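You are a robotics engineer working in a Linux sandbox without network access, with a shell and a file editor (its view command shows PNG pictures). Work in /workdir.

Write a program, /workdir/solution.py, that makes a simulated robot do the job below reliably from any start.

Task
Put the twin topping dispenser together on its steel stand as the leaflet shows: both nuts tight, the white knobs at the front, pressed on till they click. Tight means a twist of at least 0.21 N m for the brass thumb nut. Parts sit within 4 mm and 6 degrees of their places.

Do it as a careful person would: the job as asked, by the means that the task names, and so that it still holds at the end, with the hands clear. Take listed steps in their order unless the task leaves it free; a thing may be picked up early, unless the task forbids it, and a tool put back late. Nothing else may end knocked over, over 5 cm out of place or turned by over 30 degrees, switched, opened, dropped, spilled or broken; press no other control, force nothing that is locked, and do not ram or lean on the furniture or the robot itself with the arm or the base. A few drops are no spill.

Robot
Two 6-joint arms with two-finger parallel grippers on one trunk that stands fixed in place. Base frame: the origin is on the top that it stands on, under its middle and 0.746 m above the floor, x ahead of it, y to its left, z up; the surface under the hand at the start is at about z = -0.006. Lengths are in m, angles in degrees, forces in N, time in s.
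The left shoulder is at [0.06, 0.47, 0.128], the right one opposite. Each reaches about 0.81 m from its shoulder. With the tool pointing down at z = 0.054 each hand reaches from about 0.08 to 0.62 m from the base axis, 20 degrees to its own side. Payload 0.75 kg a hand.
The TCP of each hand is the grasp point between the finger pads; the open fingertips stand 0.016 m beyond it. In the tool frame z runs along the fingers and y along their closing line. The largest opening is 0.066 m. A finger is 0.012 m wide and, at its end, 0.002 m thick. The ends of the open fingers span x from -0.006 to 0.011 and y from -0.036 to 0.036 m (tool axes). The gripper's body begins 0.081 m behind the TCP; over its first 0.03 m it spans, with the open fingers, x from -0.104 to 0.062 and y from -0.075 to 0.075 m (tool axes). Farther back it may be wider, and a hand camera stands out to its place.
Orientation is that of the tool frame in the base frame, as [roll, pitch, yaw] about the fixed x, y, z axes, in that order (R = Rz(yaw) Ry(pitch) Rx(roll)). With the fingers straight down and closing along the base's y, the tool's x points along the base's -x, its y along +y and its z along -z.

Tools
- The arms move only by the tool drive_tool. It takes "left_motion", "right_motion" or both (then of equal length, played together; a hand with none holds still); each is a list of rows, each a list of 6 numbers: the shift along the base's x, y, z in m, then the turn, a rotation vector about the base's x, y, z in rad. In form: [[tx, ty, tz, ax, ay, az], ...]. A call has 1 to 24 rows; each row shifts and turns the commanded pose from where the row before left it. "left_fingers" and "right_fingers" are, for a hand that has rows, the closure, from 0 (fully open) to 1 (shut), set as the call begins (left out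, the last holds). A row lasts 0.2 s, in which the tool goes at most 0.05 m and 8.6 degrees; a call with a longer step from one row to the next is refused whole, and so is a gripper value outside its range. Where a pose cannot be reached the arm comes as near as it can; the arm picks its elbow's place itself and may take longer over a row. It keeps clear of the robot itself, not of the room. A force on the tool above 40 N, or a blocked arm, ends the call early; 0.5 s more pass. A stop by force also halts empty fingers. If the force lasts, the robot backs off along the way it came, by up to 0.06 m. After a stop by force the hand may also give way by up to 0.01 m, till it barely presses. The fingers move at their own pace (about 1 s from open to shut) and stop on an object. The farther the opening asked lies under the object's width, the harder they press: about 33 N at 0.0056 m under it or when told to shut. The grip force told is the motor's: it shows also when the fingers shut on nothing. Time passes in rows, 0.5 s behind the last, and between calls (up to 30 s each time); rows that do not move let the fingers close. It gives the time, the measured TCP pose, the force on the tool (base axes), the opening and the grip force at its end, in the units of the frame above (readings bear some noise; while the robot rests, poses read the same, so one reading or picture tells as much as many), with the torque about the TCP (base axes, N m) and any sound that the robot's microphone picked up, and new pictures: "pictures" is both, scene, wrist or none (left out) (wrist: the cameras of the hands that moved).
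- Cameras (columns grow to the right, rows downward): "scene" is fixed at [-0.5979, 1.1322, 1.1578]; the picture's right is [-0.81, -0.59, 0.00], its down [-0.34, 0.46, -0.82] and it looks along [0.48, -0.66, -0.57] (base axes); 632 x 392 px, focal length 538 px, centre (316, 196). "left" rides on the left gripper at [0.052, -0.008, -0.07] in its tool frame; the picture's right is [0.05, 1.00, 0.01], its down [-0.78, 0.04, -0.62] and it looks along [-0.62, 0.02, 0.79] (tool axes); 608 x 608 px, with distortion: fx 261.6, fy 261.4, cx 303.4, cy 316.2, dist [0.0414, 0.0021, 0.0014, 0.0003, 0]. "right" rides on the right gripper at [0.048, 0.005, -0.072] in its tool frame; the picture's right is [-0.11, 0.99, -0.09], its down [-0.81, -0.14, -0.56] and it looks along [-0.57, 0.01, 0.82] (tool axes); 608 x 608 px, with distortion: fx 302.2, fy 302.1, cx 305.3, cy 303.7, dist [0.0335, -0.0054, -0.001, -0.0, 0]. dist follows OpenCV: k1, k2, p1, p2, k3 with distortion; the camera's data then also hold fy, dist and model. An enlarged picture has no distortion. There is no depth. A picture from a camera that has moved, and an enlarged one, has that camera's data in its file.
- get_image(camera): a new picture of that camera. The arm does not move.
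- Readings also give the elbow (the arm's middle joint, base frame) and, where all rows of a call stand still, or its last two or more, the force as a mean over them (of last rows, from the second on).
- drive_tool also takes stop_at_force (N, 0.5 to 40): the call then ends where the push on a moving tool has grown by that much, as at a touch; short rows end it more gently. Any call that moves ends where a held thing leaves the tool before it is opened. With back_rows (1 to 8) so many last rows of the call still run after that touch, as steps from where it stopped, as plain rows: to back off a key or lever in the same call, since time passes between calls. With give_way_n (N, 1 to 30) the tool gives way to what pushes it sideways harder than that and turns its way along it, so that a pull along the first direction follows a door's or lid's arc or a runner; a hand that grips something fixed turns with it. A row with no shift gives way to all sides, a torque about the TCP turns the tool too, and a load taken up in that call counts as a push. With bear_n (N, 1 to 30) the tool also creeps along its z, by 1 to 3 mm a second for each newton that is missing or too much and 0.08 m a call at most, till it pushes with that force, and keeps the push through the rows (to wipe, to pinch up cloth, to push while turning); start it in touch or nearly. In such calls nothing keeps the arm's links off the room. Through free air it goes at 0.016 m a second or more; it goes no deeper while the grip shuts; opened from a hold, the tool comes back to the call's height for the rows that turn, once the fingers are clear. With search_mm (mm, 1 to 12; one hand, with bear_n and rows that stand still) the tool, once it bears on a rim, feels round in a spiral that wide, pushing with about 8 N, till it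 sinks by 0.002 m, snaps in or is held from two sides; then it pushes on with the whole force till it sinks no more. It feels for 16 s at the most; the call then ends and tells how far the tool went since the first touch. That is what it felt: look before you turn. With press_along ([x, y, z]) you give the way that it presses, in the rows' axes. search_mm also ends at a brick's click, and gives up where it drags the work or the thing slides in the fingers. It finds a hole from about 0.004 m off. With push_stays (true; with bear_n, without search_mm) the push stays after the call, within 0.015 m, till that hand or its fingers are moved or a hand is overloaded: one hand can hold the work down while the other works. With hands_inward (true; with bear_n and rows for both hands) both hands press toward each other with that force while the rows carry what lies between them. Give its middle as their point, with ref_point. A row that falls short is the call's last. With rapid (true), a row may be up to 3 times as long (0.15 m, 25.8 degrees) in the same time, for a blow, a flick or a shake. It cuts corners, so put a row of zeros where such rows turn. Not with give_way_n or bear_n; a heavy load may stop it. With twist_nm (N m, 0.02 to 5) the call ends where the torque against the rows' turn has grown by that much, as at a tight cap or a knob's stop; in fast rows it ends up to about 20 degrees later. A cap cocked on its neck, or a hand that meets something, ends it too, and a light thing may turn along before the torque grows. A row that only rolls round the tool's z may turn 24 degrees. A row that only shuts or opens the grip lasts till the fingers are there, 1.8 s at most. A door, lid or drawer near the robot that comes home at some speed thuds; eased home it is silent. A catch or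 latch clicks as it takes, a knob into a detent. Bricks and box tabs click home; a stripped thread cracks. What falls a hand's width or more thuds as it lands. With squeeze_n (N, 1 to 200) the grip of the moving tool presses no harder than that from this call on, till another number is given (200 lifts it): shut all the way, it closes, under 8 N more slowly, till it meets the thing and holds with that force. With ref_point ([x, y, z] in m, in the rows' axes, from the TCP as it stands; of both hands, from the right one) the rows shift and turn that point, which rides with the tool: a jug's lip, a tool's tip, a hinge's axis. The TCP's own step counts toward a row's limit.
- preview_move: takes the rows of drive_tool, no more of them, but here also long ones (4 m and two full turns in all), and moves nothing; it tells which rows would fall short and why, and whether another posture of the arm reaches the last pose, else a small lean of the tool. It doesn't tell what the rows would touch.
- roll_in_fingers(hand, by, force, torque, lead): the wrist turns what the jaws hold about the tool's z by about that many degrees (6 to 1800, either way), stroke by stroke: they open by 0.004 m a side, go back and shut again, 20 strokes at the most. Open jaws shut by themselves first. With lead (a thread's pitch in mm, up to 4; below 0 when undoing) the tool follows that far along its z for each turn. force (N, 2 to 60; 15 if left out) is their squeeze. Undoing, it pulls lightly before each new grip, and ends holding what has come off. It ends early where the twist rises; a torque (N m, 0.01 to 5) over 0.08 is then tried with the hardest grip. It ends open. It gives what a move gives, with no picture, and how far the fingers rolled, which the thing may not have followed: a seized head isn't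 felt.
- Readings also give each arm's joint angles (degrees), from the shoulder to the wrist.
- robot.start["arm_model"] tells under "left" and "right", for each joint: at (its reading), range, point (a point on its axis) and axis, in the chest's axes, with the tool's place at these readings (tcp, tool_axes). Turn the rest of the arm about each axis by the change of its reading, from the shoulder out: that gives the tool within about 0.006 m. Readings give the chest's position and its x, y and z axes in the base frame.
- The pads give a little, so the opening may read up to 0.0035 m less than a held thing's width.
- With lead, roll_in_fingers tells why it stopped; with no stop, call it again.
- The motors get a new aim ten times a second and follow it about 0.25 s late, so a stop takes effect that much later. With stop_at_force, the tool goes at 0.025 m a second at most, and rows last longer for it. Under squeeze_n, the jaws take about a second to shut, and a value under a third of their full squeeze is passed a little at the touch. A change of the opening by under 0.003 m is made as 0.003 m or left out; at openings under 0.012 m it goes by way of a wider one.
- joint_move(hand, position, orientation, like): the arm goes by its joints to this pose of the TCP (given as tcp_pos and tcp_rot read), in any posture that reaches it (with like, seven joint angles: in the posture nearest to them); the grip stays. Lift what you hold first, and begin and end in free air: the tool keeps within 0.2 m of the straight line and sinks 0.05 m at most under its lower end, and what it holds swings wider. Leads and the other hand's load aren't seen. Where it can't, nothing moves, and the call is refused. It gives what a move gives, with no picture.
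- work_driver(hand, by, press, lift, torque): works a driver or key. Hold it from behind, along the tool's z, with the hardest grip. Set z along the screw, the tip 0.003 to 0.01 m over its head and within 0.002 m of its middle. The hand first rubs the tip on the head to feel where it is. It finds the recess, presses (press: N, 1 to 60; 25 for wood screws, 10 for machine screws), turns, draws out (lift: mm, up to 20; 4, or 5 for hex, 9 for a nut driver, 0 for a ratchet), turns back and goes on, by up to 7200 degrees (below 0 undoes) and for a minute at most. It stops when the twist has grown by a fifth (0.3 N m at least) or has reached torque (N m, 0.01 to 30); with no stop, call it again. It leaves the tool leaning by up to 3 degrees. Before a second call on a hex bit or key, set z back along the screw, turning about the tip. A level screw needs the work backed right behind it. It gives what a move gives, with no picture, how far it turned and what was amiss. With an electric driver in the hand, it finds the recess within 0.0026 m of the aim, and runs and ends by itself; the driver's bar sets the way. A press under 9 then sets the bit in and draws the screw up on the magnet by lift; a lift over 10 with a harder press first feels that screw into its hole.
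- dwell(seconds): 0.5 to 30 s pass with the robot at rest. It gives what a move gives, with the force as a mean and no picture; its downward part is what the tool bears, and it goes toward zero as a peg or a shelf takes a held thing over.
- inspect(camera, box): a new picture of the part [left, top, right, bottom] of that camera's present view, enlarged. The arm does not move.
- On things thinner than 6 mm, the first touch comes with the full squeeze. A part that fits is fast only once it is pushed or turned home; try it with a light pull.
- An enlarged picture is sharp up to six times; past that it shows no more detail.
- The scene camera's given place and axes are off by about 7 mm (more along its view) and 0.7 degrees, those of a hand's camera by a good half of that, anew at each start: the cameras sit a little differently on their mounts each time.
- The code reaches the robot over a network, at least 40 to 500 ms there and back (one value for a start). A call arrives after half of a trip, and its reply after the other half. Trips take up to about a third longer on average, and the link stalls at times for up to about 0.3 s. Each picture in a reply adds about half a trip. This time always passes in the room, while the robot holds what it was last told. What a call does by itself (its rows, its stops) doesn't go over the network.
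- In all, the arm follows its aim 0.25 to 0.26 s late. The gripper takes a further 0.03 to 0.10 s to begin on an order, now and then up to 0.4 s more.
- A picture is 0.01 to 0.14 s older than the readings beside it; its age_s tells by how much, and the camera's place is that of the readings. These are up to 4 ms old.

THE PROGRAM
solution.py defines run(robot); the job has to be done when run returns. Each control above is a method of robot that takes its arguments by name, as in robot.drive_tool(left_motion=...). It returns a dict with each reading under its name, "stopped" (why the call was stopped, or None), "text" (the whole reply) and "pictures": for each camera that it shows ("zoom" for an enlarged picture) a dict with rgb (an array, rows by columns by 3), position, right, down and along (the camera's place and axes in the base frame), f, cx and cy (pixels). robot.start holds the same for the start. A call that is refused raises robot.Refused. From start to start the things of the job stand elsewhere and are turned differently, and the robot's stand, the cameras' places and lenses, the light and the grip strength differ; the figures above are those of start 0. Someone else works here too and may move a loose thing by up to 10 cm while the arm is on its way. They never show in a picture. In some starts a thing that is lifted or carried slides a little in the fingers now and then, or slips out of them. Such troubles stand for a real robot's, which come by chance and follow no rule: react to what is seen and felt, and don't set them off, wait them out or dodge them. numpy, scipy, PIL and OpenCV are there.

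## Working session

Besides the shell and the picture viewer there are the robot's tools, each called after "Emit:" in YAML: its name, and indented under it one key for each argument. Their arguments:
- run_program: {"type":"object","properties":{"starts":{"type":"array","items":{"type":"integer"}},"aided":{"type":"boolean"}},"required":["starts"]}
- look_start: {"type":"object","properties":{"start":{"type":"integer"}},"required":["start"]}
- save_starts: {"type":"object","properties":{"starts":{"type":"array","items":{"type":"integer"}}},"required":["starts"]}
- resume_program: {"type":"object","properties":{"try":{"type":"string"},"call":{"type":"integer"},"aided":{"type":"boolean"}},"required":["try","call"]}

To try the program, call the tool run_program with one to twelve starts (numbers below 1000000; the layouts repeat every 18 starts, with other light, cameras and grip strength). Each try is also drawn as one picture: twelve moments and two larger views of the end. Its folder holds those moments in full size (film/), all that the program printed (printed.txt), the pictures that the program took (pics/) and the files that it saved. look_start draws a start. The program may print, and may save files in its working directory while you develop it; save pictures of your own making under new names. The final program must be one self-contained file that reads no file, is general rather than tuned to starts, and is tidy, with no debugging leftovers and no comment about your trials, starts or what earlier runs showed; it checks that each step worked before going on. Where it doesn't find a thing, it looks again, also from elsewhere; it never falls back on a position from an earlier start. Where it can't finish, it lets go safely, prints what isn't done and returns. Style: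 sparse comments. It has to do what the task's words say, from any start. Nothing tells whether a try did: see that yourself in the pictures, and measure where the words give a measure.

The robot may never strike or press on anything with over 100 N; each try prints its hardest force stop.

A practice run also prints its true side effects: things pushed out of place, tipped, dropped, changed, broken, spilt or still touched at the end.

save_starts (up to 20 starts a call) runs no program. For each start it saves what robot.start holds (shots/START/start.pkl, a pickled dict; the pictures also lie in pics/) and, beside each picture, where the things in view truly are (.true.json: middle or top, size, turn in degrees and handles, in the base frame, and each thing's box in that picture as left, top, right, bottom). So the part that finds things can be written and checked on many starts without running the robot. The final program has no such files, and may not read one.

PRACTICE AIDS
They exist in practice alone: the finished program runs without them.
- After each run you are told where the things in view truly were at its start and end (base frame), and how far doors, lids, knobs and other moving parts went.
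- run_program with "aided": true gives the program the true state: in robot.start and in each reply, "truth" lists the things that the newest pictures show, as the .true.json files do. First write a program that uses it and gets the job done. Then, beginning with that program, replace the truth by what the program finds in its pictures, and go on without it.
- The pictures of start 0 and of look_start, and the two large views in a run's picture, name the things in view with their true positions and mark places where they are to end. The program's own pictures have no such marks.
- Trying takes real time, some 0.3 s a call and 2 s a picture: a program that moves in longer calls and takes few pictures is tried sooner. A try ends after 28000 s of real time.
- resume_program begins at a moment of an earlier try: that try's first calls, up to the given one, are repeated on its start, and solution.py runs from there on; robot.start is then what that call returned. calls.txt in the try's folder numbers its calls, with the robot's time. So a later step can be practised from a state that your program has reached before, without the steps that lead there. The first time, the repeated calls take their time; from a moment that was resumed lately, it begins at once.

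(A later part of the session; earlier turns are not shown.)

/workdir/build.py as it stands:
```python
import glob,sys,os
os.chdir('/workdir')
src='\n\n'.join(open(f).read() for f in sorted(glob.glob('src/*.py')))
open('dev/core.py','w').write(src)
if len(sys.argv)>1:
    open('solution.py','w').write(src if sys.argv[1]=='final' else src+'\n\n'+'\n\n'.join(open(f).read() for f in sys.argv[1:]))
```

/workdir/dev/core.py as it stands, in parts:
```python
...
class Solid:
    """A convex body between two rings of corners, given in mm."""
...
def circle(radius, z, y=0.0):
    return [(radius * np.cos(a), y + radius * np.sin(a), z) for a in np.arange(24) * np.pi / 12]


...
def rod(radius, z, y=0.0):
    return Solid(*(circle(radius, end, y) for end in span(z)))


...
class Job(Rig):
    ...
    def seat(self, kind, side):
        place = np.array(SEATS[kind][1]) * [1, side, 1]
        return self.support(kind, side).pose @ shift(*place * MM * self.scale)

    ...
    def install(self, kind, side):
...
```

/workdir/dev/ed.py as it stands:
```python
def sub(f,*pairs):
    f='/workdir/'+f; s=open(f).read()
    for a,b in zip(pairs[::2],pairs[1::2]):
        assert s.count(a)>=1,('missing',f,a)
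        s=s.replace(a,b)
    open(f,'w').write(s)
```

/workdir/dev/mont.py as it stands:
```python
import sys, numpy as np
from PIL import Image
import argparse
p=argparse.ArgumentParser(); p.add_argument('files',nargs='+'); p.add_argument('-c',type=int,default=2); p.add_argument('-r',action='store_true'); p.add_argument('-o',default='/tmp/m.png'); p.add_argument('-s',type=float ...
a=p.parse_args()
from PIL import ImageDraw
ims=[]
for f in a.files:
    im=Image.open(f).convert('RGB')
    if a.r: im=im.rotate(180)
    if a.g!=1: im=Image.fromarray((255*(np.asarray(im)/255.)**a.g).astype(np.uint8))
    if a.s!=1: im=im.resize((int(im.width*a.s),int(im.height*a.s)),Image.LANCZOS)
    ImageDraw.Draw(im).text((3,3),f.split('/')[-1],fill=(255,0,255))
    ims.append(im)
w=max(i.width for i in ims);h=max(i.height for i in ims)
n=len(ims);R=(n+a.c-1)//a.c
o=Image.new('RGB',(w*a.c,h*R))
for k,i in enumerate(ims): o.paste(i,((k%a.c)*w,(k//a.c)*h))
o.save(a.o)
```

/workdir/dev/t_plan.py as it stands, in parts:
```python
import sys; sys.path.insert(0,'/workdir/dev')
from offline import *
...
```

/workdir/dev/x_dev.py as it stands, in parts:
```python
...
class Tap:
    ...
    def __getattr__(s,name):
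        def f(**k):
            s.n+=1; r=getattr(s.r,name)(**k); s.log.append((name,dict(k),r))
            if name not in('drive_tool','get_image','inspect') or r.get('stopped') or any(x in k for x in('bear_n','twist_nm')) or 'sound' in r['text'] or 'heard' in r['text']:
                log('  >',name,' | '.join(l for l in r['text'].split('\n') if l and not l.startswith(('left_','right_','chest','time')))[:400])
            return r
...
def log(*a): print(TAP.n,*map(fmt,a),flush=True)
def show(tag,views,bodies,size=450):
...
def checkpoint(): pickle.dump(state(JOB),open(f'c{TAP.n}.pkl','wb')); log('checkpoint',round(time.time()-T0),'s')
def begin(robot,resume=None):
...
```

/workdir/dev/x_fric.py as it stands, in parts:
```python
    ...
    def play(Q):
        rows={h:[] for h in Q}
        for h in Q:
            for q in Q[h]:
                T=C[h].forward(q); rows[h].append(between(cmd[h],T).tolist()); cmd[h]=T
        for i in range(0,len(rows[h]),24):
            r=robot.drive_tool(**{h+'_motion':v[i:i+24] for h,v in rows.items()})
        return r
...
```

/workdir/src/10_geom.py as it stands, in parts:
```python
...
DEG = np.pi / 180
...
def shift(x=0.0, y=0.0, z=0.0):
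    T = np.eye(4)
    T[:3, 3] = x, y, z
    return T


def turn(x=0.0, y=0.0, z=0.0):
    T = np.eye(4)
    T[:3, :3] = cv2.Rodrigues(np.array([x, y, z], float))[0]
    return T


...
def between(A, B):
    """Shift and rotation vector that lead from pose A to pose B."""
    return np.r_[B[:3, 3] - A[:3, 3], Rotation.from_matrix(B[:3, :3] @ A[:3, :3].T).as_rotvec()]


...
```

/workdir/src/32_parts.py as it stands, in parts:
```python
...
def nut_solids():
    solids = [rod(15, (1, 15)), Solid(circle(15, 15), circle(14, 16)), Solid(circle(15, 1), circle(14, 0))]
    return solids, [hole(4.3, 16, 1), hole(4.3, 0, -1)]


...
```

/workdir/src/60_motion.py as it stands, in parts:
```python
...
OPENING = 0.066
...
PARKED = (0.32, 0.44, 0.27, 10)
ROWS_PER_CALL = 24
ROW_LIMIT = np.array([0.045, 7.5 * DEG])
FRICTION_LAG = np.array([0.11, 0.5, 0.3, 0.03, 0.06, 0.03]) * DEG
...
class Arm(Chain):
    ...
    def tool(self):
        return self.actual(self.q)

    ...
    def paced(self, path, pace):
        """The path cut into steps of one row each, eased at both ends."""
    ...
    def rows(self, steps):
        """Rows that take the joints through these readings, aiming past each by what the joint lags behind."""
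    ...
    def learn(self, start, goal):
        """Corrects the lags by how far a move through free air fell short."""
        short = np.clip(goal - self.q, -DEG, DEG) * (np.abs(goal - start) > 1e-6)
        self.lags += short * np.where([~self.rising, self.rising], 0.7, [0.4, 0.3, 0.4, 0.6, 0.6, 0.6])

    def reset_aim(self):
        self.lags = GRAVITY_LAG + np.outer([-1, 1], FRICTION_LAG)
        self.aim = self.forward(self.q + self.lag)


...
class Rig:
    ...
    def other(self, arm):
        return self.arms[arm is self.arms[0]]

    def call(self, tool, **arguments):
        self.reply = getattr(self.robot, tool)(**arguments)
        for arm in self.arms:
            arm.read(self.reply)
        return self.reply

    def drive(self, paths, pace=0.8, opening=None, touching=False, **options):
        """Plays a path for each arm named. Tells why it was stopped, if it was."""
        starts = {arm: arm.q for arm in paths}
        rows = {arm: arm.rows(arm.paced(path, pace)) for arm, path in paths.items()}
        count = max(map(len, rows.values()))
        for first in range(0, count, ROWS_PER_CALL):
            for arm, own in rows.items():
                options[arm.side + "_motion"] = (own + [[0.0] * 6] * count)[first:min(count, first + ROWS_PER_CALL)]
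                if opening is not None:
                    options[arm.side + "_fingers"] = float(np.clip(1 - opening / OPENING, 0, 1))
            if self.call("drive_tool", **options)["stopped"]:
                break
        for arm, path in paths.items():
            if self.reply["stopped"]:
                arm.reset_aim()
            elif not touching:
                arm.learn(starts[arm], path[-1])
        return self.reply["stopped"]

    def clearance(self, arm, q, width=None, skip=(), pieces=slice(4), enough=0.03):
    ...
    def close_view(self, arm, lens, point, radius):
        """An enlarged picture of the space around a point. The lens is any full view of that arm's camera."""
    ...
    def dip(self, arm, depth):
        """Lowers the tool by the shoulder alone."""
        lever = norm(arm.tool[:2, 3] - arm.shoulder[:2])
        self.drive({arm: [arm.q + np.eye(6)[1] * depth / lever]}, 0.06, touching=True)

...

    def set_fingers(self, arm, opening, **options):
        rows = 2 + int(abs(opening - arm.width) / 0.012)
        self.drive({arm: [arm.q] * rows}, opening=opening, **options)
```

View /tmp/m.png

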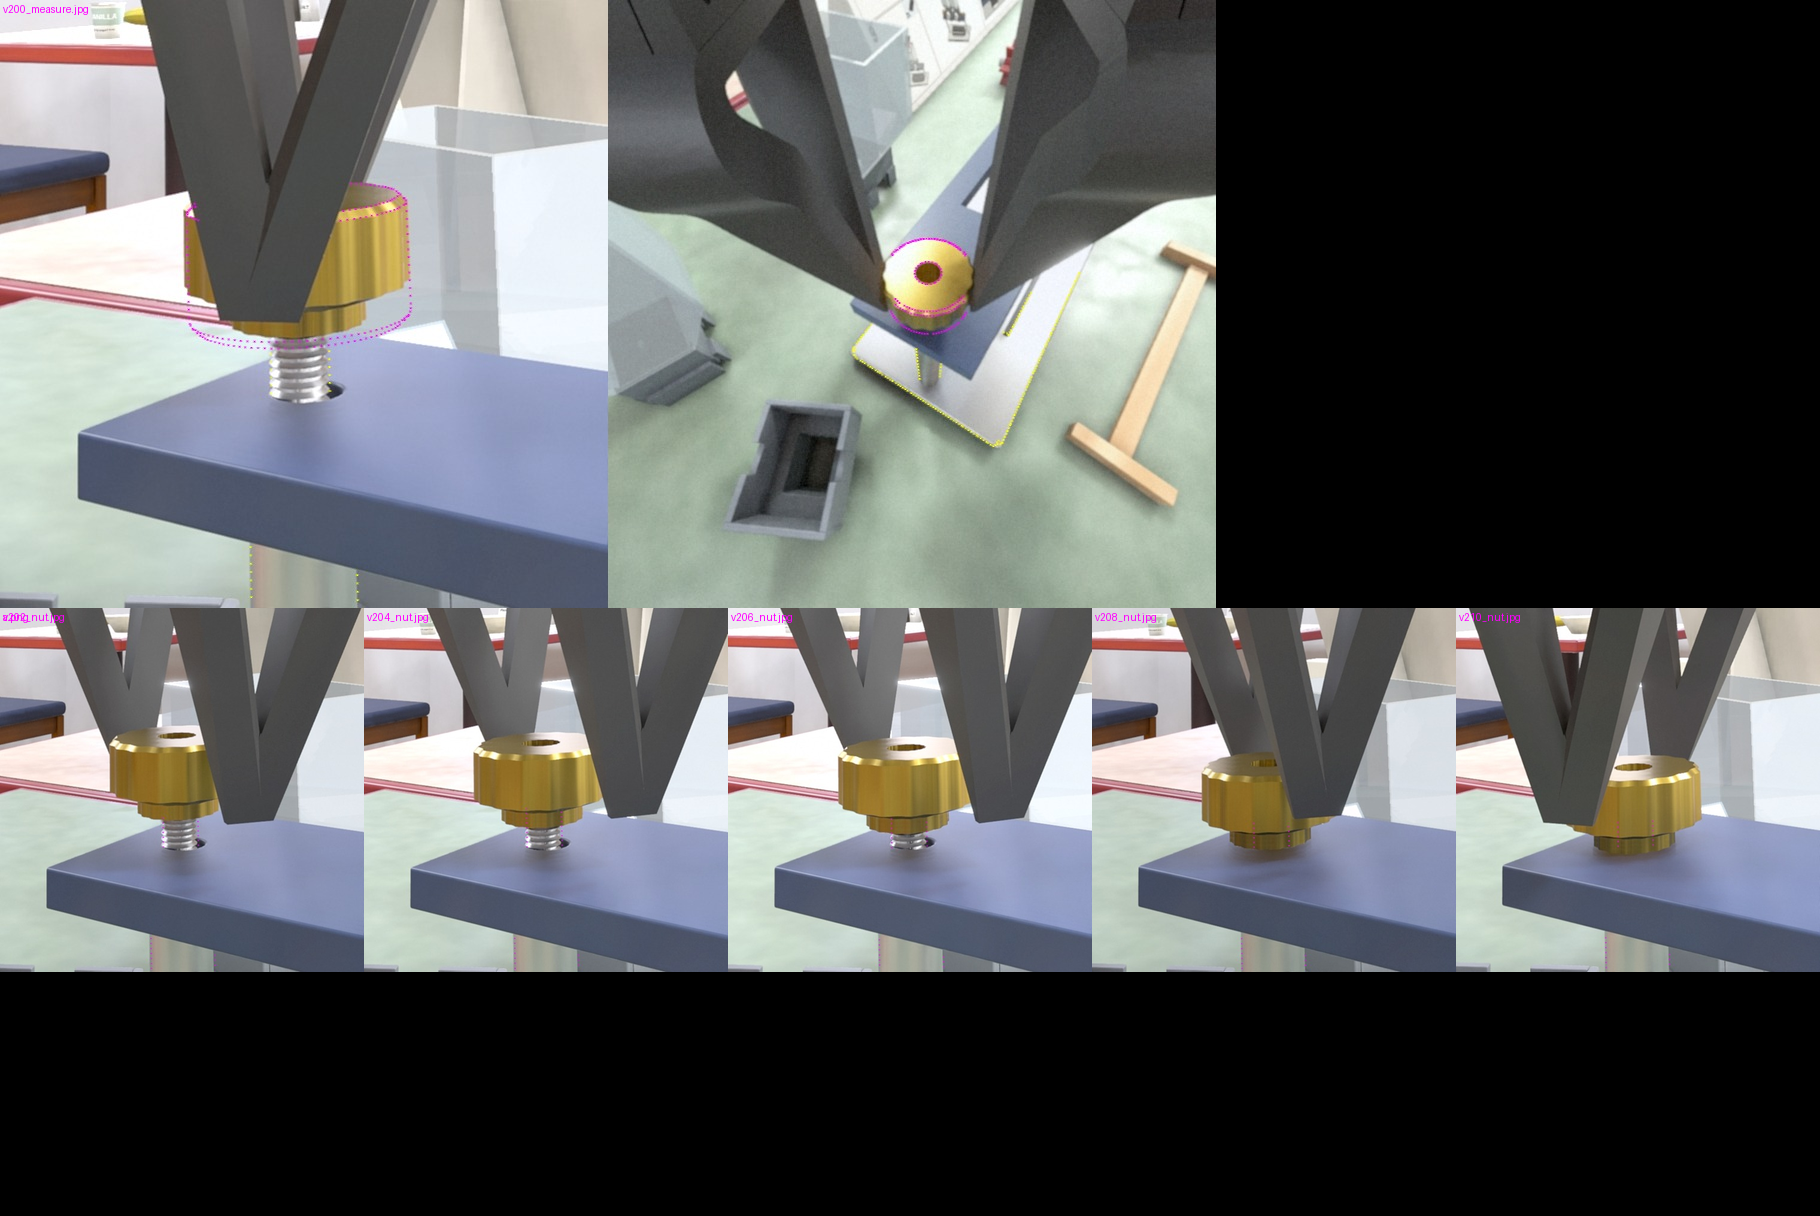

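```bash
cd /workdir && cat > /tmp/e.py <<'EOF'
import sys; sys.path.insert(0,'/workdir/dev')
from ed import sub
sub('src/32_parts.py','''    solids = [rod(15, (1, 15)), Solid(circle(15, 15), circle(14, 16)), Solid(circle(15, 1), circle(14, 0))]''',
'''    solids = [rod(14.8, (4, 15.2)), Solid(circle(14.8, 15.2), circle(14, 16)), rod(9, (0, 4))]''')
sub('src/60_motion.py','''        rows = {arm: arm.rows(arm.paced(path, pace)) for arm, path in paths.items()}
        count = max(map(len, rows.values()))
        for first in range(0, count, ROWS_PER_CALL):
            for arm, own in rows.items():
                options[arm.side + "_motion"] = (own + [[0.0] * 6] * count)[first:min(count, first + ROWS_PER_CALL)]
                if opening is not None:
                    options[arm.side + "_fingers"] = float(np.clip(1 - opening / OPENING, 0, 1))
            if self.call("drive_tool", **options)["stopped"]:
                break
        for arm, path in paths.items():
            if self.reply["stopped"]:
                arm.reset_aim()
            elif not touching:
                arm.learn(starts[arm], path[-1])
        return self.reply["stopped"]
''','''        stopped = self.play({arm: arm.rows(arm.paced(path, pace)) for arm, path in paths.items()}, **options)
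        if not stopped and not touching:
            for arm, path in paths.items():
                arm.learn(starts[arm], path[-1])
        return stopped
''','''    def drive(self, paths, pace=0.8, opening=None, touching=False, **options):
        """Plays a path for each arm named. Tells why it was stopped, if it was."""
''','''    def play(self, rows, opening=None, **options):
        """Plays rows for each arm named. Tells why it was stopped, if it was."""
        count = max(map(len, rows.values()))
        for first in range(0, count, ROWS_PER_CALL):
            for arm, own in rows.items():
                options[arm.side + "_motion"] = (own + [STILL] * count)[first:min(count, first + ROWS_PER_CALL)]
                if opening is not None:
                    options[arm.side + "_fingers"] = float(np.clip(1 - opening / OPENING, 0, 1))
            if self.call("drive_tool", **options)["stopped"]:
                for arm in rows:
                    arm.reset_aim()
                break
        return self.reply["stopped"]

    def drive(self, paths, pace=0.8, touching=False, **options):
''','ROWS_PER_CALL = 24','ROWS_PER_CALL = 24\nSTILL = [0.0] * 6','''    def set_fingers(''','''    def spin(self, arm, angle, step, opening, **options):
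        """Sets the fingers, then rolls the hand about its axis."""
        count = int(abs(angle) / step) + 1
        row = np.r_[0, 0, 0, arm.aim[:3, 2] * angle / count].tolist()
        arm.aim = arm.aim @ turn(z=angle)
        return self.play({arm: [STILL] * 3 + [row] * count}, opening, **options)

    def set_fingers(''')
EOF
python3 /tmp/e.py; cat > dev/x_a.py <<'EOF'
def screw_on(job,body,side,arm):
    checkpoint()
    def rep(t):
        r=job.reply; log(t,between(job.seat('nut',side),arm.tool)[:3],arm.tool[:3,2]*1,(arm.q/DEG).round(1).tolist(),arm.width,r['time'],r[arm.side+'_ft_torque'],arm.force,r[arm.side+'_grasp_force'],round(time.time()-T0))
    rep('0')
    job.spin(arm,-158*DEG-arm.q[5],22*DEG,0); rep('back')
    w=job.other(arm)
    for i in range(11):
        s=job.spin(arm,158*DEG-arm.q[5],22*DEG,0,twist_nm=.12,squeeze_n=11); rep('fwd')
        if s: break
        job.spin(arm,-158*DEG-arm.q[5],22*DEG,.045); rep('back')
        if i in(1,3): job.dip(arm,.003)
        if i in (0,3): show('nut',[job.close_view(w,job.lenses[w],job.seat('nut',side)[:3,3],.04)],[job.bodies[0]])
    show('nut',[job.close_view(w,job.lenses[w],job.seat('nut',side)[:3,3],.04)],[job.bodies[0]])
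    job.spin(arm,-60*DEG-arm.q[5],22*DEG,.045); rep('back')
    checkpoint()
    job.spin(arm,60*DEG,2*DEG,0,twist_nm=.15,squeeze_n=200); rep('slow')
    for i in range(8):
        job.spin(arm,2*DEG,1*DEG,0); rep('step')
        if abs(job.reply[arm.side+'_ft_torque'][2])>.5: break
Job.screw_on=screw_on
def run(robot):
    job=begin(robot,('014_start2',212))
    job.built['nut',1].pose=job.seat('nut',1)@shift(z=-.012)
    job.install('nut',-1)
EOF
python3 build.py dev/x_dev.py dev/x_a.py
```

```text
(no output)
```

Emit:
resume_program:
  try: "014_start2"
  call: 212

```text
start 2: the program ran to its end; ended at 903 s after 69 calls; force stops 0; side effects: none; picture: runs/015_start2/film.png
truly, at the start (base frame, m): spill dish middle [0.23, -0.296, 0.002], turned -73.0 degrees; dispenser bridge middle [0.167, 0.036, 0.008], turned 89.0 degrees; topping chute middle [0.299, 0.213, 0.019], turned -56.0 degrees; paddle wheel middle [0.187, 0.313, 0.013], turned -101.0 degrees; topping hopper middle [0.436, 0.23, 0.055], turned 166.0 degrees; hopper lid middle [0.297, 0.455, 0.006], turned -61.0 degrees; topping chute middle [0.05, -0.272, 0.019], turned -132.0 degrees; paddle wheel middle [0.424, -0.25, 0.013], turned -85.0 degrees; topping hopper middle [0.46, 0.013, 0.055], turned 102.0 degrees; hopper lid middle [0.435, -0.451, 0.006], turned -174.0 degrees; brass thumb nut middle [0.077, 0.121, 0.0], turned -111.0 degrees; paddle knob middle [0.03, 0.309, 0.014], turned 104.0 degrees; brass thumb nut middle [0.272, -0.21, 0.0], turned -78.0 degrees; paddle knob middle [0.047, 0.242, 0.014], turned -68.0 degrees; leaflet middle [0.615, -0.273, 0.115], turned -81.0 degrees
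truly, at the end (base frame, m): spill dish middle [0.28, -0.002, 0.015], turned -91.0 degrees; dispenser bridge middle [0.28, -0.003, 0.101], turned 89.0 degrees; topping chute middle [0.299, 0.213, 0.019], turned -56.0 degrees; paddle wheel middle [0.187, 0.313, 0.013], turned -101.0 degrees; topping hopper middle [0.436, 0.23, 0.055], turned 166.0 degrees; hopper lid middle [0.297, 0.455, 0.006], turned -61.0 degrees; topping chute middle [0.05, -0.272, 0.019], turned -132.0 degrees; paddle wheel middle [0.424, -0.25, 0.013], turned -85.0 degrees; topping hopper middle [0.46, 0.013, 0.055], turned 102.0 degrees; hopper lid middle [0.435, -0.451, 0.006], turned -174.0 degrees; brass thumb nut middle [0.282, 0.122, 0.113], turned 3.0 degrees; paddle knob middle [0.03, 0.309, 0.014], turned 104.0 degrees; brass thumb nut middle [0.276, -0.126, 0.12], turned 72.0 degrees; paddle knob middle [0.047, 0.242, 0.014], turned -68.0 degrees; dispenser stand middle [0.279, -0.002, 0.054], turned -91.0 degrees; bridge rest middle [0.162, 0.007, -0.002], turned -89.0 degrees
d [15.8 -15.3 -1.1] [-0.0 -0.1 -1.0] [53.3, 19.1, 86.2, -1.6, 77.4, 157.5] 0 843 [-0.15, 0.22, -0.02] [2.4 3.2 1.9] 25.9 160
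263 back [14.5 -15.9 -5.7] [-0.0 -0.1 -1.0] [53.3, 19.0, 87.2, -1.5, 76.2, -157.4] 0.0454 848 [-0.04, -0.08, 0.04] [1.0 3.7 0.0] 0.1 167
264   > drive_tool right joints allow a turn about the tool's z of: [10.0, -330.0]
264 fwd [15.1 -15.9 -1.0] [-0.0 -0.1 -1.0] [53.3, 19.1, 86.1, -1.6, 77.7, 157.3] 0 855 [-0.06, 0.02, 0.0] [-1.3 -1.2 -0.5] 25.7 171
265 back [15.7 -15.0 -4.5] [-0.0 -0.1 -1.0] [53.4, 19.1, 86.8, -1.7, 76.4, -157.2] 0.0454 860 [0.14, -0.13, -0.02] [0.9 2.5 -0.2] 0.1 178
266   > drive_tool right joints allow a turn about the tool's z of: [10.0, -330.0]
266 fwd [15.7 -15.9 -0.5] [-0.0 -0.1 -1.0] [53.2, 19.0, 86.1, -1.5, 77.6, 157.0] 0 867 [-0.14, 0.04, 0.0] [1.0 0.9 0.9] 25.9 182
267 back [14.8 -15.8 -4.3] [-0.0 -0.1 -1.0] [53.4, 19.0, 86.9, -1.6, 76.6, -157.1] 0.0452 872 [0.2, -0.05, 0.0] [-2.0 -2.7 -2.0] 0.1 188
269 back [19.6 -20.9 -4.5] [-0.0 -0.1 -1.0] [53.1, 18.9, 87.1, -3.0, 76.7, -61.5] 0.0458 874 [0.13, -0.02, 0.19] [0.9 -2.9 0.6] 2.7 191
269 checkpoint 191 s
270   > drive_tool right joints allow a turn about the tool's z of: [190.0, -150.0]
271   > drive_tool right joints allow a turn about the tool's z of: [170.0, -170.0]
271 slow [15.5 -17.6 -4.5] [-0.0 -0.1 -1.0] [53.8, 18.9, 87.1, -3.1, 76.7, 0.4] 0 883 [0.16, -0.11, 0.03] [-0.5 -1.7 -2.8] 24.3 197
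272 step [15.2 -18.3 -3.2] [-0.0 -0.1 -1.0] [53.8, 18.9, 86.8, -3.1, 77.2, 2.4] 0 885 [0.02, 0.03, -0.02] [-1.8 -2.8 -1.4] 24.4 198
273 step [14.6 -17.7 -3.2] [-0.0 -0.1 -1.0] [53.9, 19.0, 86.8, -3.1, 77.3, 4.5] 0 887 [0.01, 0.05, -0.02] [-2.2 -4.5 -1.1] 24.7 199
274 step [15.0 -17.3 -2.9] [-0.0 -0.1 -1.0] [53.9, 18.9, 86.8, -3.1, 77.1, 6.4] 0 889 [0.09, -0.01, 0.06] [-3.5 -3.7 -1.7] 24.7 200
275 step [15.4 -16.6 -0.9] [-0.0 -0.1 -1.0] [53.9, 19.0, 86.3, -3.1, 77.6, 8.3] 0 891 [-0.01, 0.09, -0.01] [-1.7 -2.4 0.0] 24.7 202
276 step [15.3 -16.8 -0.8] [-0.0 -0.1 -1.0] [53.9, 19.0, 86.3, -3.1, 77.6, 10.6] 0 892 [0.16, -0.13, 0.02] [-3.8 -5.0 -0.4] 24.6 203
277 step [15.2 -16.9 -0.8] [-0.0 -0.1 -1.0] [53.9, 19.0, 86.2, -3.1, 77.8, 12.6] 0 894 [0.2, -0.11, 0.02] [-3.0 -4.5 -0.8] 24.6 204
278 step [14.9 -17.5 -0.9] [-0.0 -0.1 -1.0] [53.9, 18.9, 86.4, -3.1, 77.7, 14.5] 0 896 [0.19, -0.11, 0.01] [-3.4 -5.2 -1.3] 24.2 206
279 step [15.3 -17.0 -0.9] [-0.0 -0.1 -1.0] [53.9, 18.9, 86.4, -3.1, 77.5, 16.4] 0 898 [0.04, 0.01, 0.03] [-0.8 -0.7 -0.2] 24.9 207
281 checkpoint 213 s
```

```bash
cd /workdir && grep -v "joints allow" runs/015_start2/printed.txt | head -32 | cut -c1-200; python3 dev/mont.py runs/015_start2/v2*_nut.jpg -c 3 -s 0.6 -o /tmp/a.png; f=$(ls runs/015_start2/v2*_measure.jpg | tail -1); python3 dev/mont.py $f -c 1 -s 0.6 -o /tmp/b.png; python3 dev/mont.py /tmp/b.png /tmp/a.png -c 1
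```

```text
212 == nut -1 right 1 3.64 lean 0 0.0298 [56.0, 16.0, 87.0, -1.0, 76.0, 7.0]
216 look [-0.6 0.0 1.2 | -0.0 -0.0 7.7] 0.625
220 width 0.028 0.0298 [-1.3 0.5 -1.2 | -0.2 0.3 0.2]
230 measure [-0.0 0.9 -1.3 | -0.6 0.0 0.8] [-0.0 -0.0 -0.0 | 0.0 -0.0 -0.0] [0.65, 0.67, 0.73, 0.71, 0.69, 0.68]
230 at [0.6 1.0 11.7 | -0.7 0.2 0.8] 11.5 12 [0.9 1.2 2.1]
237 trim 5 [-0.2 -0.3 0.0] [-0.3 -0.1 -0.7 | 0.0 -0.0 0.1]
238 dip [-0.5 -0.4 -2.9 | -0.2 0.2 0.1] [-2.1 -0.6 -1.0] None
240 measure [0.4 0.0 -0.4 | 0.0 -0.2 1.0] [-0.0 0.0 0.0 | -0.0 -0.0 -0.0] [0.66, 0.72, 0.37, 0.68]
240 at [-0.1 -0.3 -3.3 | -0.2 -0.0 1.1]
240 checkpoint 61 s
240 0 [-1.8 -1.3 16.2] [-0.0 0.0 -1.0] [56.0, 15.8, 87.6, -1.0, 75.2, 7.7] 0.028 739 [-0.08, 0.11, -0.01] [-2.1 -0.6 -1.0] 33 61
241 back [15.9 -16.4 15.9] [0.0 -0.0 -1.0] [53.5, 15.9, 87.4, -2.3, 76.0, -101.9] 0 742 [0.21, -0.12, 0.03] [-1.2 -3.0 -1.4] 25.4 66
242 fwd [17.4 -15.8 17.9] [-0.0 -0.0 -1.0] [53.1, 16.7, 85.9, -1.6, 77.6, 157.3] 0 746 [-0.22, 0.06, 0.0] [2.3 2.7 3.3] 25.1 70
243 back [15.1 -15.9 10.9] [-0.0 -0.0 -1.0] [53.3, 16.8, 87.1, -1.6, 76.4, -157.4] 0.045 751 [0.17, -0.12, 0.01] [-0.3 -1.1 -3.3] 0 75
245 fwd [14.7 -15.6 16.2] [-0.0 -0.0 -1.0] [53.4, 16.8, 86.1, -1.5, 77.8, 157.2] 0 758 [-0.24, 0.09, -0.01] [600.0 100.0 -200.0] 0.3 81
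246 back [15.0 -15.7 11.9] [-0.0 -0.0 -1.0] [53.3, 16.8, 87.0, -1.5, 76.5, -157.1] 0.0444 763 [0.14, -0.14, 0.01] [-1.9 -2.2 -4.0] 0.2 86
248 fwd [15.7 -15.3 8.2] [-0.0 -0.0 -1.0] [53.3, 18.0, 85.9, -1.5, 77.7, 157.3] 0 771 [-0.07, -0.01, 0.0] [-0.3 0.0 1.4] 0 91
249 back [15.3 -15.4 2.6] [-0.0 -0.0 -1.0] [53.4, 18.0, 87.1, -1.8, 76.2, -156.7] 0.0448 776 [0.09, -0.14, 0.02] [2.7 3.7 -0.9] 0.1 97
250 fwd [15.6 -14.9 8.1] [-0.0 -0.0 -1.0] [53.3, 18.0, 86.0, -1.6, 77.6, 157.1] 0 783 [-0.03, 0.07, -0.02] [-1.4 -1.8 0.4] 0.1 101
251 back [15.2 -16.8 2.4] [-0.0 -0.0 -1.0] [53.2, 17.9, 87.1, -1.5, 76.5, -157.0] 0.0451 788 [0.21, -0.11, 0.01] [-2.2 -3.5 -3.4] 0.4 106
254 fwd [15.5 -14.8 -1.8] [-0.0 -0.1 -1.0] [53.4, 19.1, 86.2, -1.7, 77.2, 157.6] 0.0006 796 [-0.18, 0.15, -0.03] [2.4 4.1 2.2] 0 114
255 back [15.0 -16.3 -4.9] [-0.0 -0.1 -1.0] [53.3, 19.0, 87.1, -1.6, 76.4, -157.1] 0.045 801 [0.13, -0.01, -0.03] [0.5 0.1 -1.1] 0.4 121
256 fwd [15.2 -15.5 -0.8] [-0.0 -0.1 -1.0] [53.3, 19.1, 86.1, -1.6, 77.6, 156.9] 0 808 [-0.19, 0.06, 0.05] [1.9 3.1 1.6] 25.7 126
257 back [15.1 -17.4 -6.4] [-0.0 -0.1 -1.0] [53.2, 19.1, 87.2, -1.6, 76.5, -157.4] 0.0448 813 [-0.11, 0.0, 0.04] [0.0 -0.8 -1.7] 0.1 133
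258 fwd [14.9 -15.6 -0.9] [-0.0 -0.1 -1.0] [53.3, 19.1, 86.1, -1.6, 77.6, 157.5] 0 820 [-0.02, -0.07, 0.08] [-1.7 -2.0 -0.7] 25.9 138
259 back [15.5 -15.8 -4.9] [-0.0 -0.1 -1.0] [53.2, 19.1, 86.9, -1.5, 76.5, -157.4] 0.0446 825 [0.14, -0.15, 0.0] [-0.3 -1.2 -1.6] 0.1 144
260 fwd [15.3 -15.7 -0.2] [-0.0 -0.1 -1.0] [53.3, 19.0, 86.1, -1.7, 77.7, 157.3] 0 831 [-0.11, 0.1, -0.01] [1.6 2.0 2.1] 25.5 149
261 back [14.6 -16.3 -4.9] [-0.0 -0.1 -1.0] [53.3, 19.1, 86.9, -1.6, 76.7, -157.3] 0.0454 836 [0.12, -0.16, -0.02] [-2.1 -3.5 -3.1] 0.1 156
262 fwd [15.8 -15.3 -1.1] [-0.0 -0.1 -1.0] [53.3, 19.1, 86.2, -1.6, 77.4, 157.5] 0 843 [-0.15, 0.22, -0.02] [2.4 3.2 1.9] 25.9 160
263 back [14.5 -15.9 -5.7] [-0.0 -0.1 -1.0] [53.3, 19.0, 87.2, -1.5, 76.2, -157.4] 0.0454 848 [-0.04, -0.08, 0.04] [1.0 3.7 0.0] 0.1 167
264 fwd [15.1 -15.9 -1.0] [-0.0 -0.1 -1.0] [53.3, 19.1, 86.1, -1.6, 77.7, 157.3] 0 855 [-0.06, 0.02, 0.0] [-1.3 -1.2 -0.5] 25.7 171
265 back [15.7 -15.0 -4.5] [-0.0 -0.1 -1.0] [53.4, 19.1, 86.8, -1.7, 76.4, -157.2] 0.0454 860 [0.14, -0.13, -0.02] [0.9 2.5 -0.2] 0.1 178
```

View /tmp/m.png

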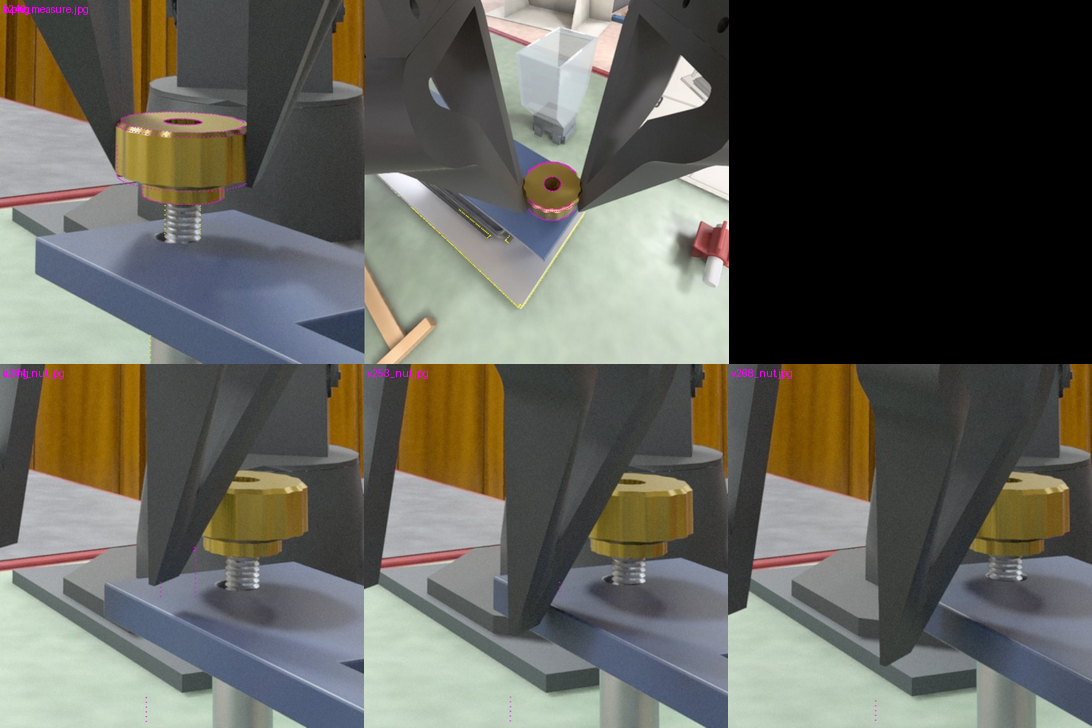

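```bash
cd /workdir && grep -E "^24[0-3]" runs/015_start2/printed.txt | cut -c1-500; ls runs/015_start2/film
```

```text
240 measure [0.4 0.0 -0.4 | 0.0 -0.2 1.0] [-0.0 0.0 0.0 | -0.0 -0.0 -0.0] [0.66, 0.72, 0.37, 0.68]
240 at [-0.1 -0.3 -3.3 | -0.2 -0.0 1.1]
240 checkpoint 61 s
240 0 [-1.8 -1.3 16.2] [-0.0 0.0 -1.0] [56.0, 15.8, 87.6, -1.0, 75.2, 7.7] 0.028 739 [-0.08, 0.11, -0.01] [-2.1 -0.6 -1.0] 33 61
241   > drive_tool right joints allow a turn about the tool's z of: [270.0, -70.0] | stopped in row 9 (right hand): the held thing left the tool; the commanded pose is now the measured one
241 back [15.9 -16.4 15.9] [0.0 -0.0 -1.0] [53.5, 15.9, 87.4, -2.3, 76.0, -101.9] 0 742 [0.21, -0.12, 0.03] [-1.2 -3.0 -1.4] 25.4 66
242   > drive_tool right joints allow a turn about the tool's z of: [10.0, -330.0]
242 fwd [17.4 -15.8 17.9] [-0.0 -0.0 -1.0] [53.1, 16.7, 85.9, -1.6, 77.6, 157.3] 0 746 [-0.22, 0.06, 0.0] [2.3 2.7 3.3] 25.1 70
243 back [15.1 -15.9 10.9] [-0.0 -0.0 -1.0] [53.3, 16.8, 87.1, -1.6, 76.4, -157.4] 0.045 751 [0.17, -0.12, 0.01] [-0.3 -1.1 -3.3] 0 75
00_205s.png
01_231s.png
02_245s.png
03_278s.png
04_311s.png
05_404s.png
06_481s.png
07_612s.png
08_714s.png
09_801s.png
10_848s.png
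11_903s.png
```

```bash
cd /workdir && sed -i "s/not l.startswith(('left_','right_','chest','time'))/not l.startswith(('left','right','chest','time'))/; s/ or any(x in k for x in('bear_n','twist_nm'))/ or 'bear_n' in k/" dev/x_dev.py && cat > dev/x_a.py <<'EOF'
def screw_on(job,body,side,arm):
    def rep(t):
        r=job.reply; log(t,between(job.seat('nut',side),arm.tool)[:3],(arm.q/DEG).round(1).tolist(),arm.width,r['time'],r[arm.side+'_ft_torque'],list(arm.force),r[arm.side+'_grasp_force'])
    rep('0')
    w=job.other(arm)
    for i in range(11):
        s=job.spin(arm,158*DEG-arm.q[5],15*DEG,0,twist_nm=.12,squeeze_n=11); rep('fwd')
        if s: break
        job.spin(arm,-158*DEG-arm.q[5],22*DEG,.045); rep('back')
        if i in(2,): job.dip(arm,.003)
        if i in (0,3): show('nut',[job.close_view(w,job.lenses[w],job.seat('nut',side)[:3,3],.04)],[job.bodies[0]])
    show('nut',[job.close_view(w,job.lenses[w],job.seat('nut',side)[:3,3],.04)],[job.bodies[0]])
    if arm.width<.02: return
    job.spin(arm,-60*DEG-arm.q[5],22*DEG,.045); rep('back')
    checkpoint()
    job.spin(arm,60*DEG,2*DEG,0,twist_nm=.15,squeeze_n=200); rep('slow')
    for i in range(6):
        job.spin(arm,1.5*DEG,1*DEG,0); rep('step')
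        if abs(job.reply[arm.side+'_ft_torque'][2])>.42: break
def run(robot):
    job=begin(robot,('015_start2',240)); arm=job.arms[1]
    screw_on(job,arm.held,-1,arm)
EOF
python3 build.py dev/x_dev.py dev/x_a.py
```

```text
(no output)
```

Emit:
resume_program:
  try: "015_start2"
  call: 240

```text
start 2: the program ran to its end; ended at 878 s after 37 calls; force stops 0; side effects: topping nut1 is still touched; picture: runs/016_start2/film.png
truly, at the start (base frame, m): spill dish middle [0.23, -0.296, 0.002], turned -73.0 degrees; dispenser bridge middle [0.167, 0.036, 0.008], turned 89.0 degrees; topping chute middle [0.299, 0.213, 0.019], turned -56.0 degrees; paddle wheel middle [0.187, 0.313, 0.013], turned -101.0 degrees; topping hopper middle [0.436, 0.23, 0.055], turned 166.0 degrees; hopper lid middle [0.297, 0.455, 0.006], turned -61.0 degrees; topping chute middle [0.05, -0.272, 0.019], turned -132.0 degrees; paddle wheel middle [0.424, -0.25, 0.013], turned -85.0 degrees; topping hopper middle [0.46, 0.013, 0.055], turned 102.0 degrees; hopper lid middle [0.435, -0.451, 0.006], turned -174.0 degrees; brass thumb nut middle [0.077, 0.121, 0.0], turned -111.0 degrees; paddle knob middle [0.03, 0.309, 0.014], turned 104.0 degrees; brass thumb nut middle [0.272, -0.21, 0.0], turned -78.0 degrees; paddle knob middle [0.047, 0.242, 0.014], turned -68.0 degrees; leaflet middle [0.615, -0.273, 0.115], turned -81.0 degrees
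truly, at the end (base frame, m): spill dish middle [0.295, 0.008, 0.015], turned -84.0 degrees; dispenser bridge middle [0.294, 0.007, 0.101], turned 96.0 degrees; topping chute middle [0.299, 0.213, 0.019], turned -56.0 degrees; paddle wheel middle [0.187, 0.313, 0.013], turned -101.0 degrees; topping hopper middle [0.436, 0.23, 0.055], turned 166.0 degrees; hopper lid middle [0.297, 0.455, 0.006], turned -61.0 degrees; topping chute middle [0.05, -0.272, 0.019], turned -132.0 degrees; paddle wheel middle [0.424, -0.25, 0.013], turned -85.0 degrees; topping hopper middle [0.46, 0.013, 0.055], turned 102.0 degrees; hopper lid middle [0.435, -0.451, 0.006], turned -174.0 degrees; brass thumb nut middle [0.28, 0.131, 0.113], turned 10.0 degrees; paddle knob middle [0.03, 0.309, 0.014], turned 104.0 degrees; brass thumb nut middle [0.307, -0.116, 0.113], turned -154.0 degrees; paddle knob middle [0.047, 0.242, 0.014], turned -68.0 degrees; dispenser stand middle [0.293, 0.007, 0.054], turned -84.0 degrees; bridge rest middle [0.162, 0.007, -0.002], turned -89.0 degrees
 -4.1, -1.2] 0.1
255 fwd [-2.8 -4.7 7.7] [56.1, 17.2, 87.3, -1.6, 76.7, 157.3] 0.0286 801 [0.0, -0.12, 0.1] [-2.7, -5.0, 1.5] 9.9
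256 back [-3.3 -2.3 7.6] [56.1, 17.2, 87.2, -1.1, 76.2, -157.0] 0.0446 806 [0.05, 0.04, -0.05] [-1.4, -2.5, -1.2] 0.1
258 fwd [-2.3 -2.9 7.7] [56.2, 17.1, 87.4, -1.5, 76.0, 157.4] 0.0286 814 [0.19, -0.05, -0.01] [-3.5, -4.2, -0.6] 8.5
259 back [-2.4 -3.1 7.7] [56.1, 17.1, 87.4, -1.2, 76.0, -157.6] 0.0446 819 [0.1, -0.05, -0.01] [-3.4, -4.5, -1.9] 0
261 fwd [-2.3 -2.3 7.2] [56.2, 17.2, 87.3, -1.5, 75.9, 157.3] 0.0292 827 [0.2, -0.12, 0.04] [-0.3, -0.8, 0.5] 9.2
262 back [-3.0 -2.7 7.5] [56.1, 17.2, 87.3, -1.2, 76.1, -157.1] 0.0452 832 [-0.08, 0.14, -0.03] [-0.5, -1.0, 1.0] 0.2
264 fwd [-2.1 -2.1 6.9] [56.2, 17.3, 87.2, -1.5, 76.0, 156.8] 0.0287 841 [0.2, -0.1, 0.05] [-2.5, -2.1, 0.2] 9.7
265 back [-2.7 -2.5 6.9] [56.1, 17.3, 87.3, -1.2, 76.1, -156.7] 0.0448 846 [0.07, 0.0, -0.02] [-1.9, -3.1, -0.8] 0
266 fwd [-2.4 -3.7 6.8] [56.1, 17.3, 87.3, -1.5, 76.4, 157.1] 0.0286 854 [0.18, -0.01, 0.02] [-0.5, -1.1, 0.3] 9.4
267 back [-2.6 -3.0 7.3] [56.2, 17.3, 87.1, -1.4, 76.4, -157.1] 0.0446 858 [0.02, 0.03, -0.03] [-3.3, -5.0, -1.2] 0
268   > drive_tool stopped in row 11 (right hand): the torque grew by the amount asked; the commanded pose is now the measured one
268 fwd [-3.5 1.1 8.7] [56.4, 17.2, 87.0, -1.1, 75.8, -73.8] 0.0293 863 [0.02, -0.05, -0.07] [-1.0, -1.9, -0.1] 10.6
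270 back [-3.8 1.3 8.7] [56.5, 17.2, 87.0, -1.1, 75.8, -61.1] 0.0451 865 [-0.02, 0.05, -0.01] [-1.1, -2.3, -0.7] 0.1
270 checkpoint 151 s
271   > drive_tool stopped in row 6 (right hand): the torque grew by the amount asked; the commanded pose is now the measured one
271 slow [-3.0 1.4 8.7] [56.5, 17.3, 86.9, -1.4, 75.7, -58.1] 0.0288 868 [-0.11, 0.12, -0.07] [0.6, 0.5, 0.0] 33.1
272 step [-3.0 1.4 8.7] [56.5, 17.3, 86.9, -1.4, 75.7, -58.1] 0.0288 869 [0.04, 0.09, 0.08] [-0.3, -0.3, 0.6] 33.3
273 step [-3.0 1.4 8.6] [56.7, 17.2, 86.9, -1.7, 75.7, -57.4] 0.0287 871 [0.28, -0.08, 0.23] [-1.2, -3.0, -0.2] 32.8
274 step [-3.1 1.6 8.7] [56.7, 17.3, 86.9, -1.6, 75.7, -55.8] 0.0287 873 [0.08, -0.09, 0.28] [-0.7, -2.1, -0.1] 33
275 step [-3.0 1.5 8.7] [56.6, 17.3, 86.9, -1.6, 75.7, -54.2] 0.0286 874 [0.12, -0.21, 0.19] [-1.6, -1.8, -0.5] 33.4
276 step [-2.8 1.3 8.7] [56.7, 17.3, 86.9, -1.8, 75.8, -52.3] 0.0286 876 [0.32, -0.16, 0.16] [-1.8, -3.4, -0.2] 32.9
277 step [-2.7 1.3 8.7] [56.6, 17.3, 86.9, -1.7, 75.8, -50.6] 0.0283 878 [0.16, -0.29, 0.15] [-1.3, -1.8, 0.2] 33.2
```

```bash
cd /workdir && head -12 runs/016_start2/printed.txt | cut -c1-200; python3 dev/mont.py runs/016_start2/v2*_nut.jpg -c 3 -s 0.6
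```

```text
240 0 [-1.8 -1.3 16.2] [56.0, 15.8, 87.6, -1.0, 75.2, 7.7] 0.028 739 [-0.08, 0.11, -0.01] [-2.1, -0.6, -1.0] 33
241 fwd [-0.5 1.5 15.9] [56.3, 16.3, 86.9, -1.5, 75.3, 157.9] 0.0284 743 [0.08, -0.09, 0.03] [0.5, -0.5, -1.6] 11.5
242 back [-3.0 -2.8 14.0] [56.1, 16.3, 87.2, -1.2, 76.3, -157.5] 0.0454 748 [-0.12, 0.05, 0.0] [-0.2, -1.2, 0.5] 0
245 fwd [-0.5 -0.2 13.6] [56.2, 16.5, 87.1, -1.5, 75.5, 157.3] 0.0286 759 [0.2, -0.26, 0.05] [0.9, 0.8, -0.6] 9
246 back [-2.9 -2.2 13.4] [56.2, 16.6, 87.0, -1.2, 76.4, -157.1] 0.0455 764 [0.04, -0.06, 0.04] [-3.6, -5.1, -1.9] 0
248 fwd [-1.7 -4.2 13.4] [56.0, 16.5, 87.1, -1.5, 76.5, 157.1] 0.0286 773 [0.12, -0.06, 0.08] [-4.6, -7.6, 0.0] 9.5
249 back [-2.7 -3.2 13.5] [56.1, 16.4, 87.2, -1.3, 76.4, -156.9] 0.0446 778 [-0.03, 0.04, 0.03] [-0.7, -1.8, -1.4] 0
251 fwd [-1.0 -1.1 9.1] [56.2, 17.0, 87.2, -1.5, 75.6, 157.1] 0.0286 786 [0.26, -0.01, 0.06] [1.2, 1.9, -0.1] 9.3
252 back [-3.6 -2.8 7.9] [56.1, 17.0, 87.5, -1.0, 76.1, -157.2] 0.0455 791 [0.24, -0.08, -0.02] [-2.9, -4.1, -1.2] 0.1
255 fwd [-2.8 -4.7 7.7] [56.1, 17.2, 87.3, -1.6, 76.7, 157.3] 0.0286 801 [0.0, -0.12, 0.1] [-2.7, -5.0, 1.5] 9.9
256 back [-3.3 -2.3 7.6] [56.1, 17.2, 87.2, -1.1, 76.2, -157.0] 0.0446 806 [0.05, 0.04, -0.05] [-1.4, -2.5, -1.2] 0.1
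258 fwd [-2.3 -2.9 7.7] [56.2, 17.1, 87.4, -1.5, 76.0, 157.4] 0.0286 814 [0.19, -0.05, -0.01] [-3.5, -4.2, -0.6] 8.5
```

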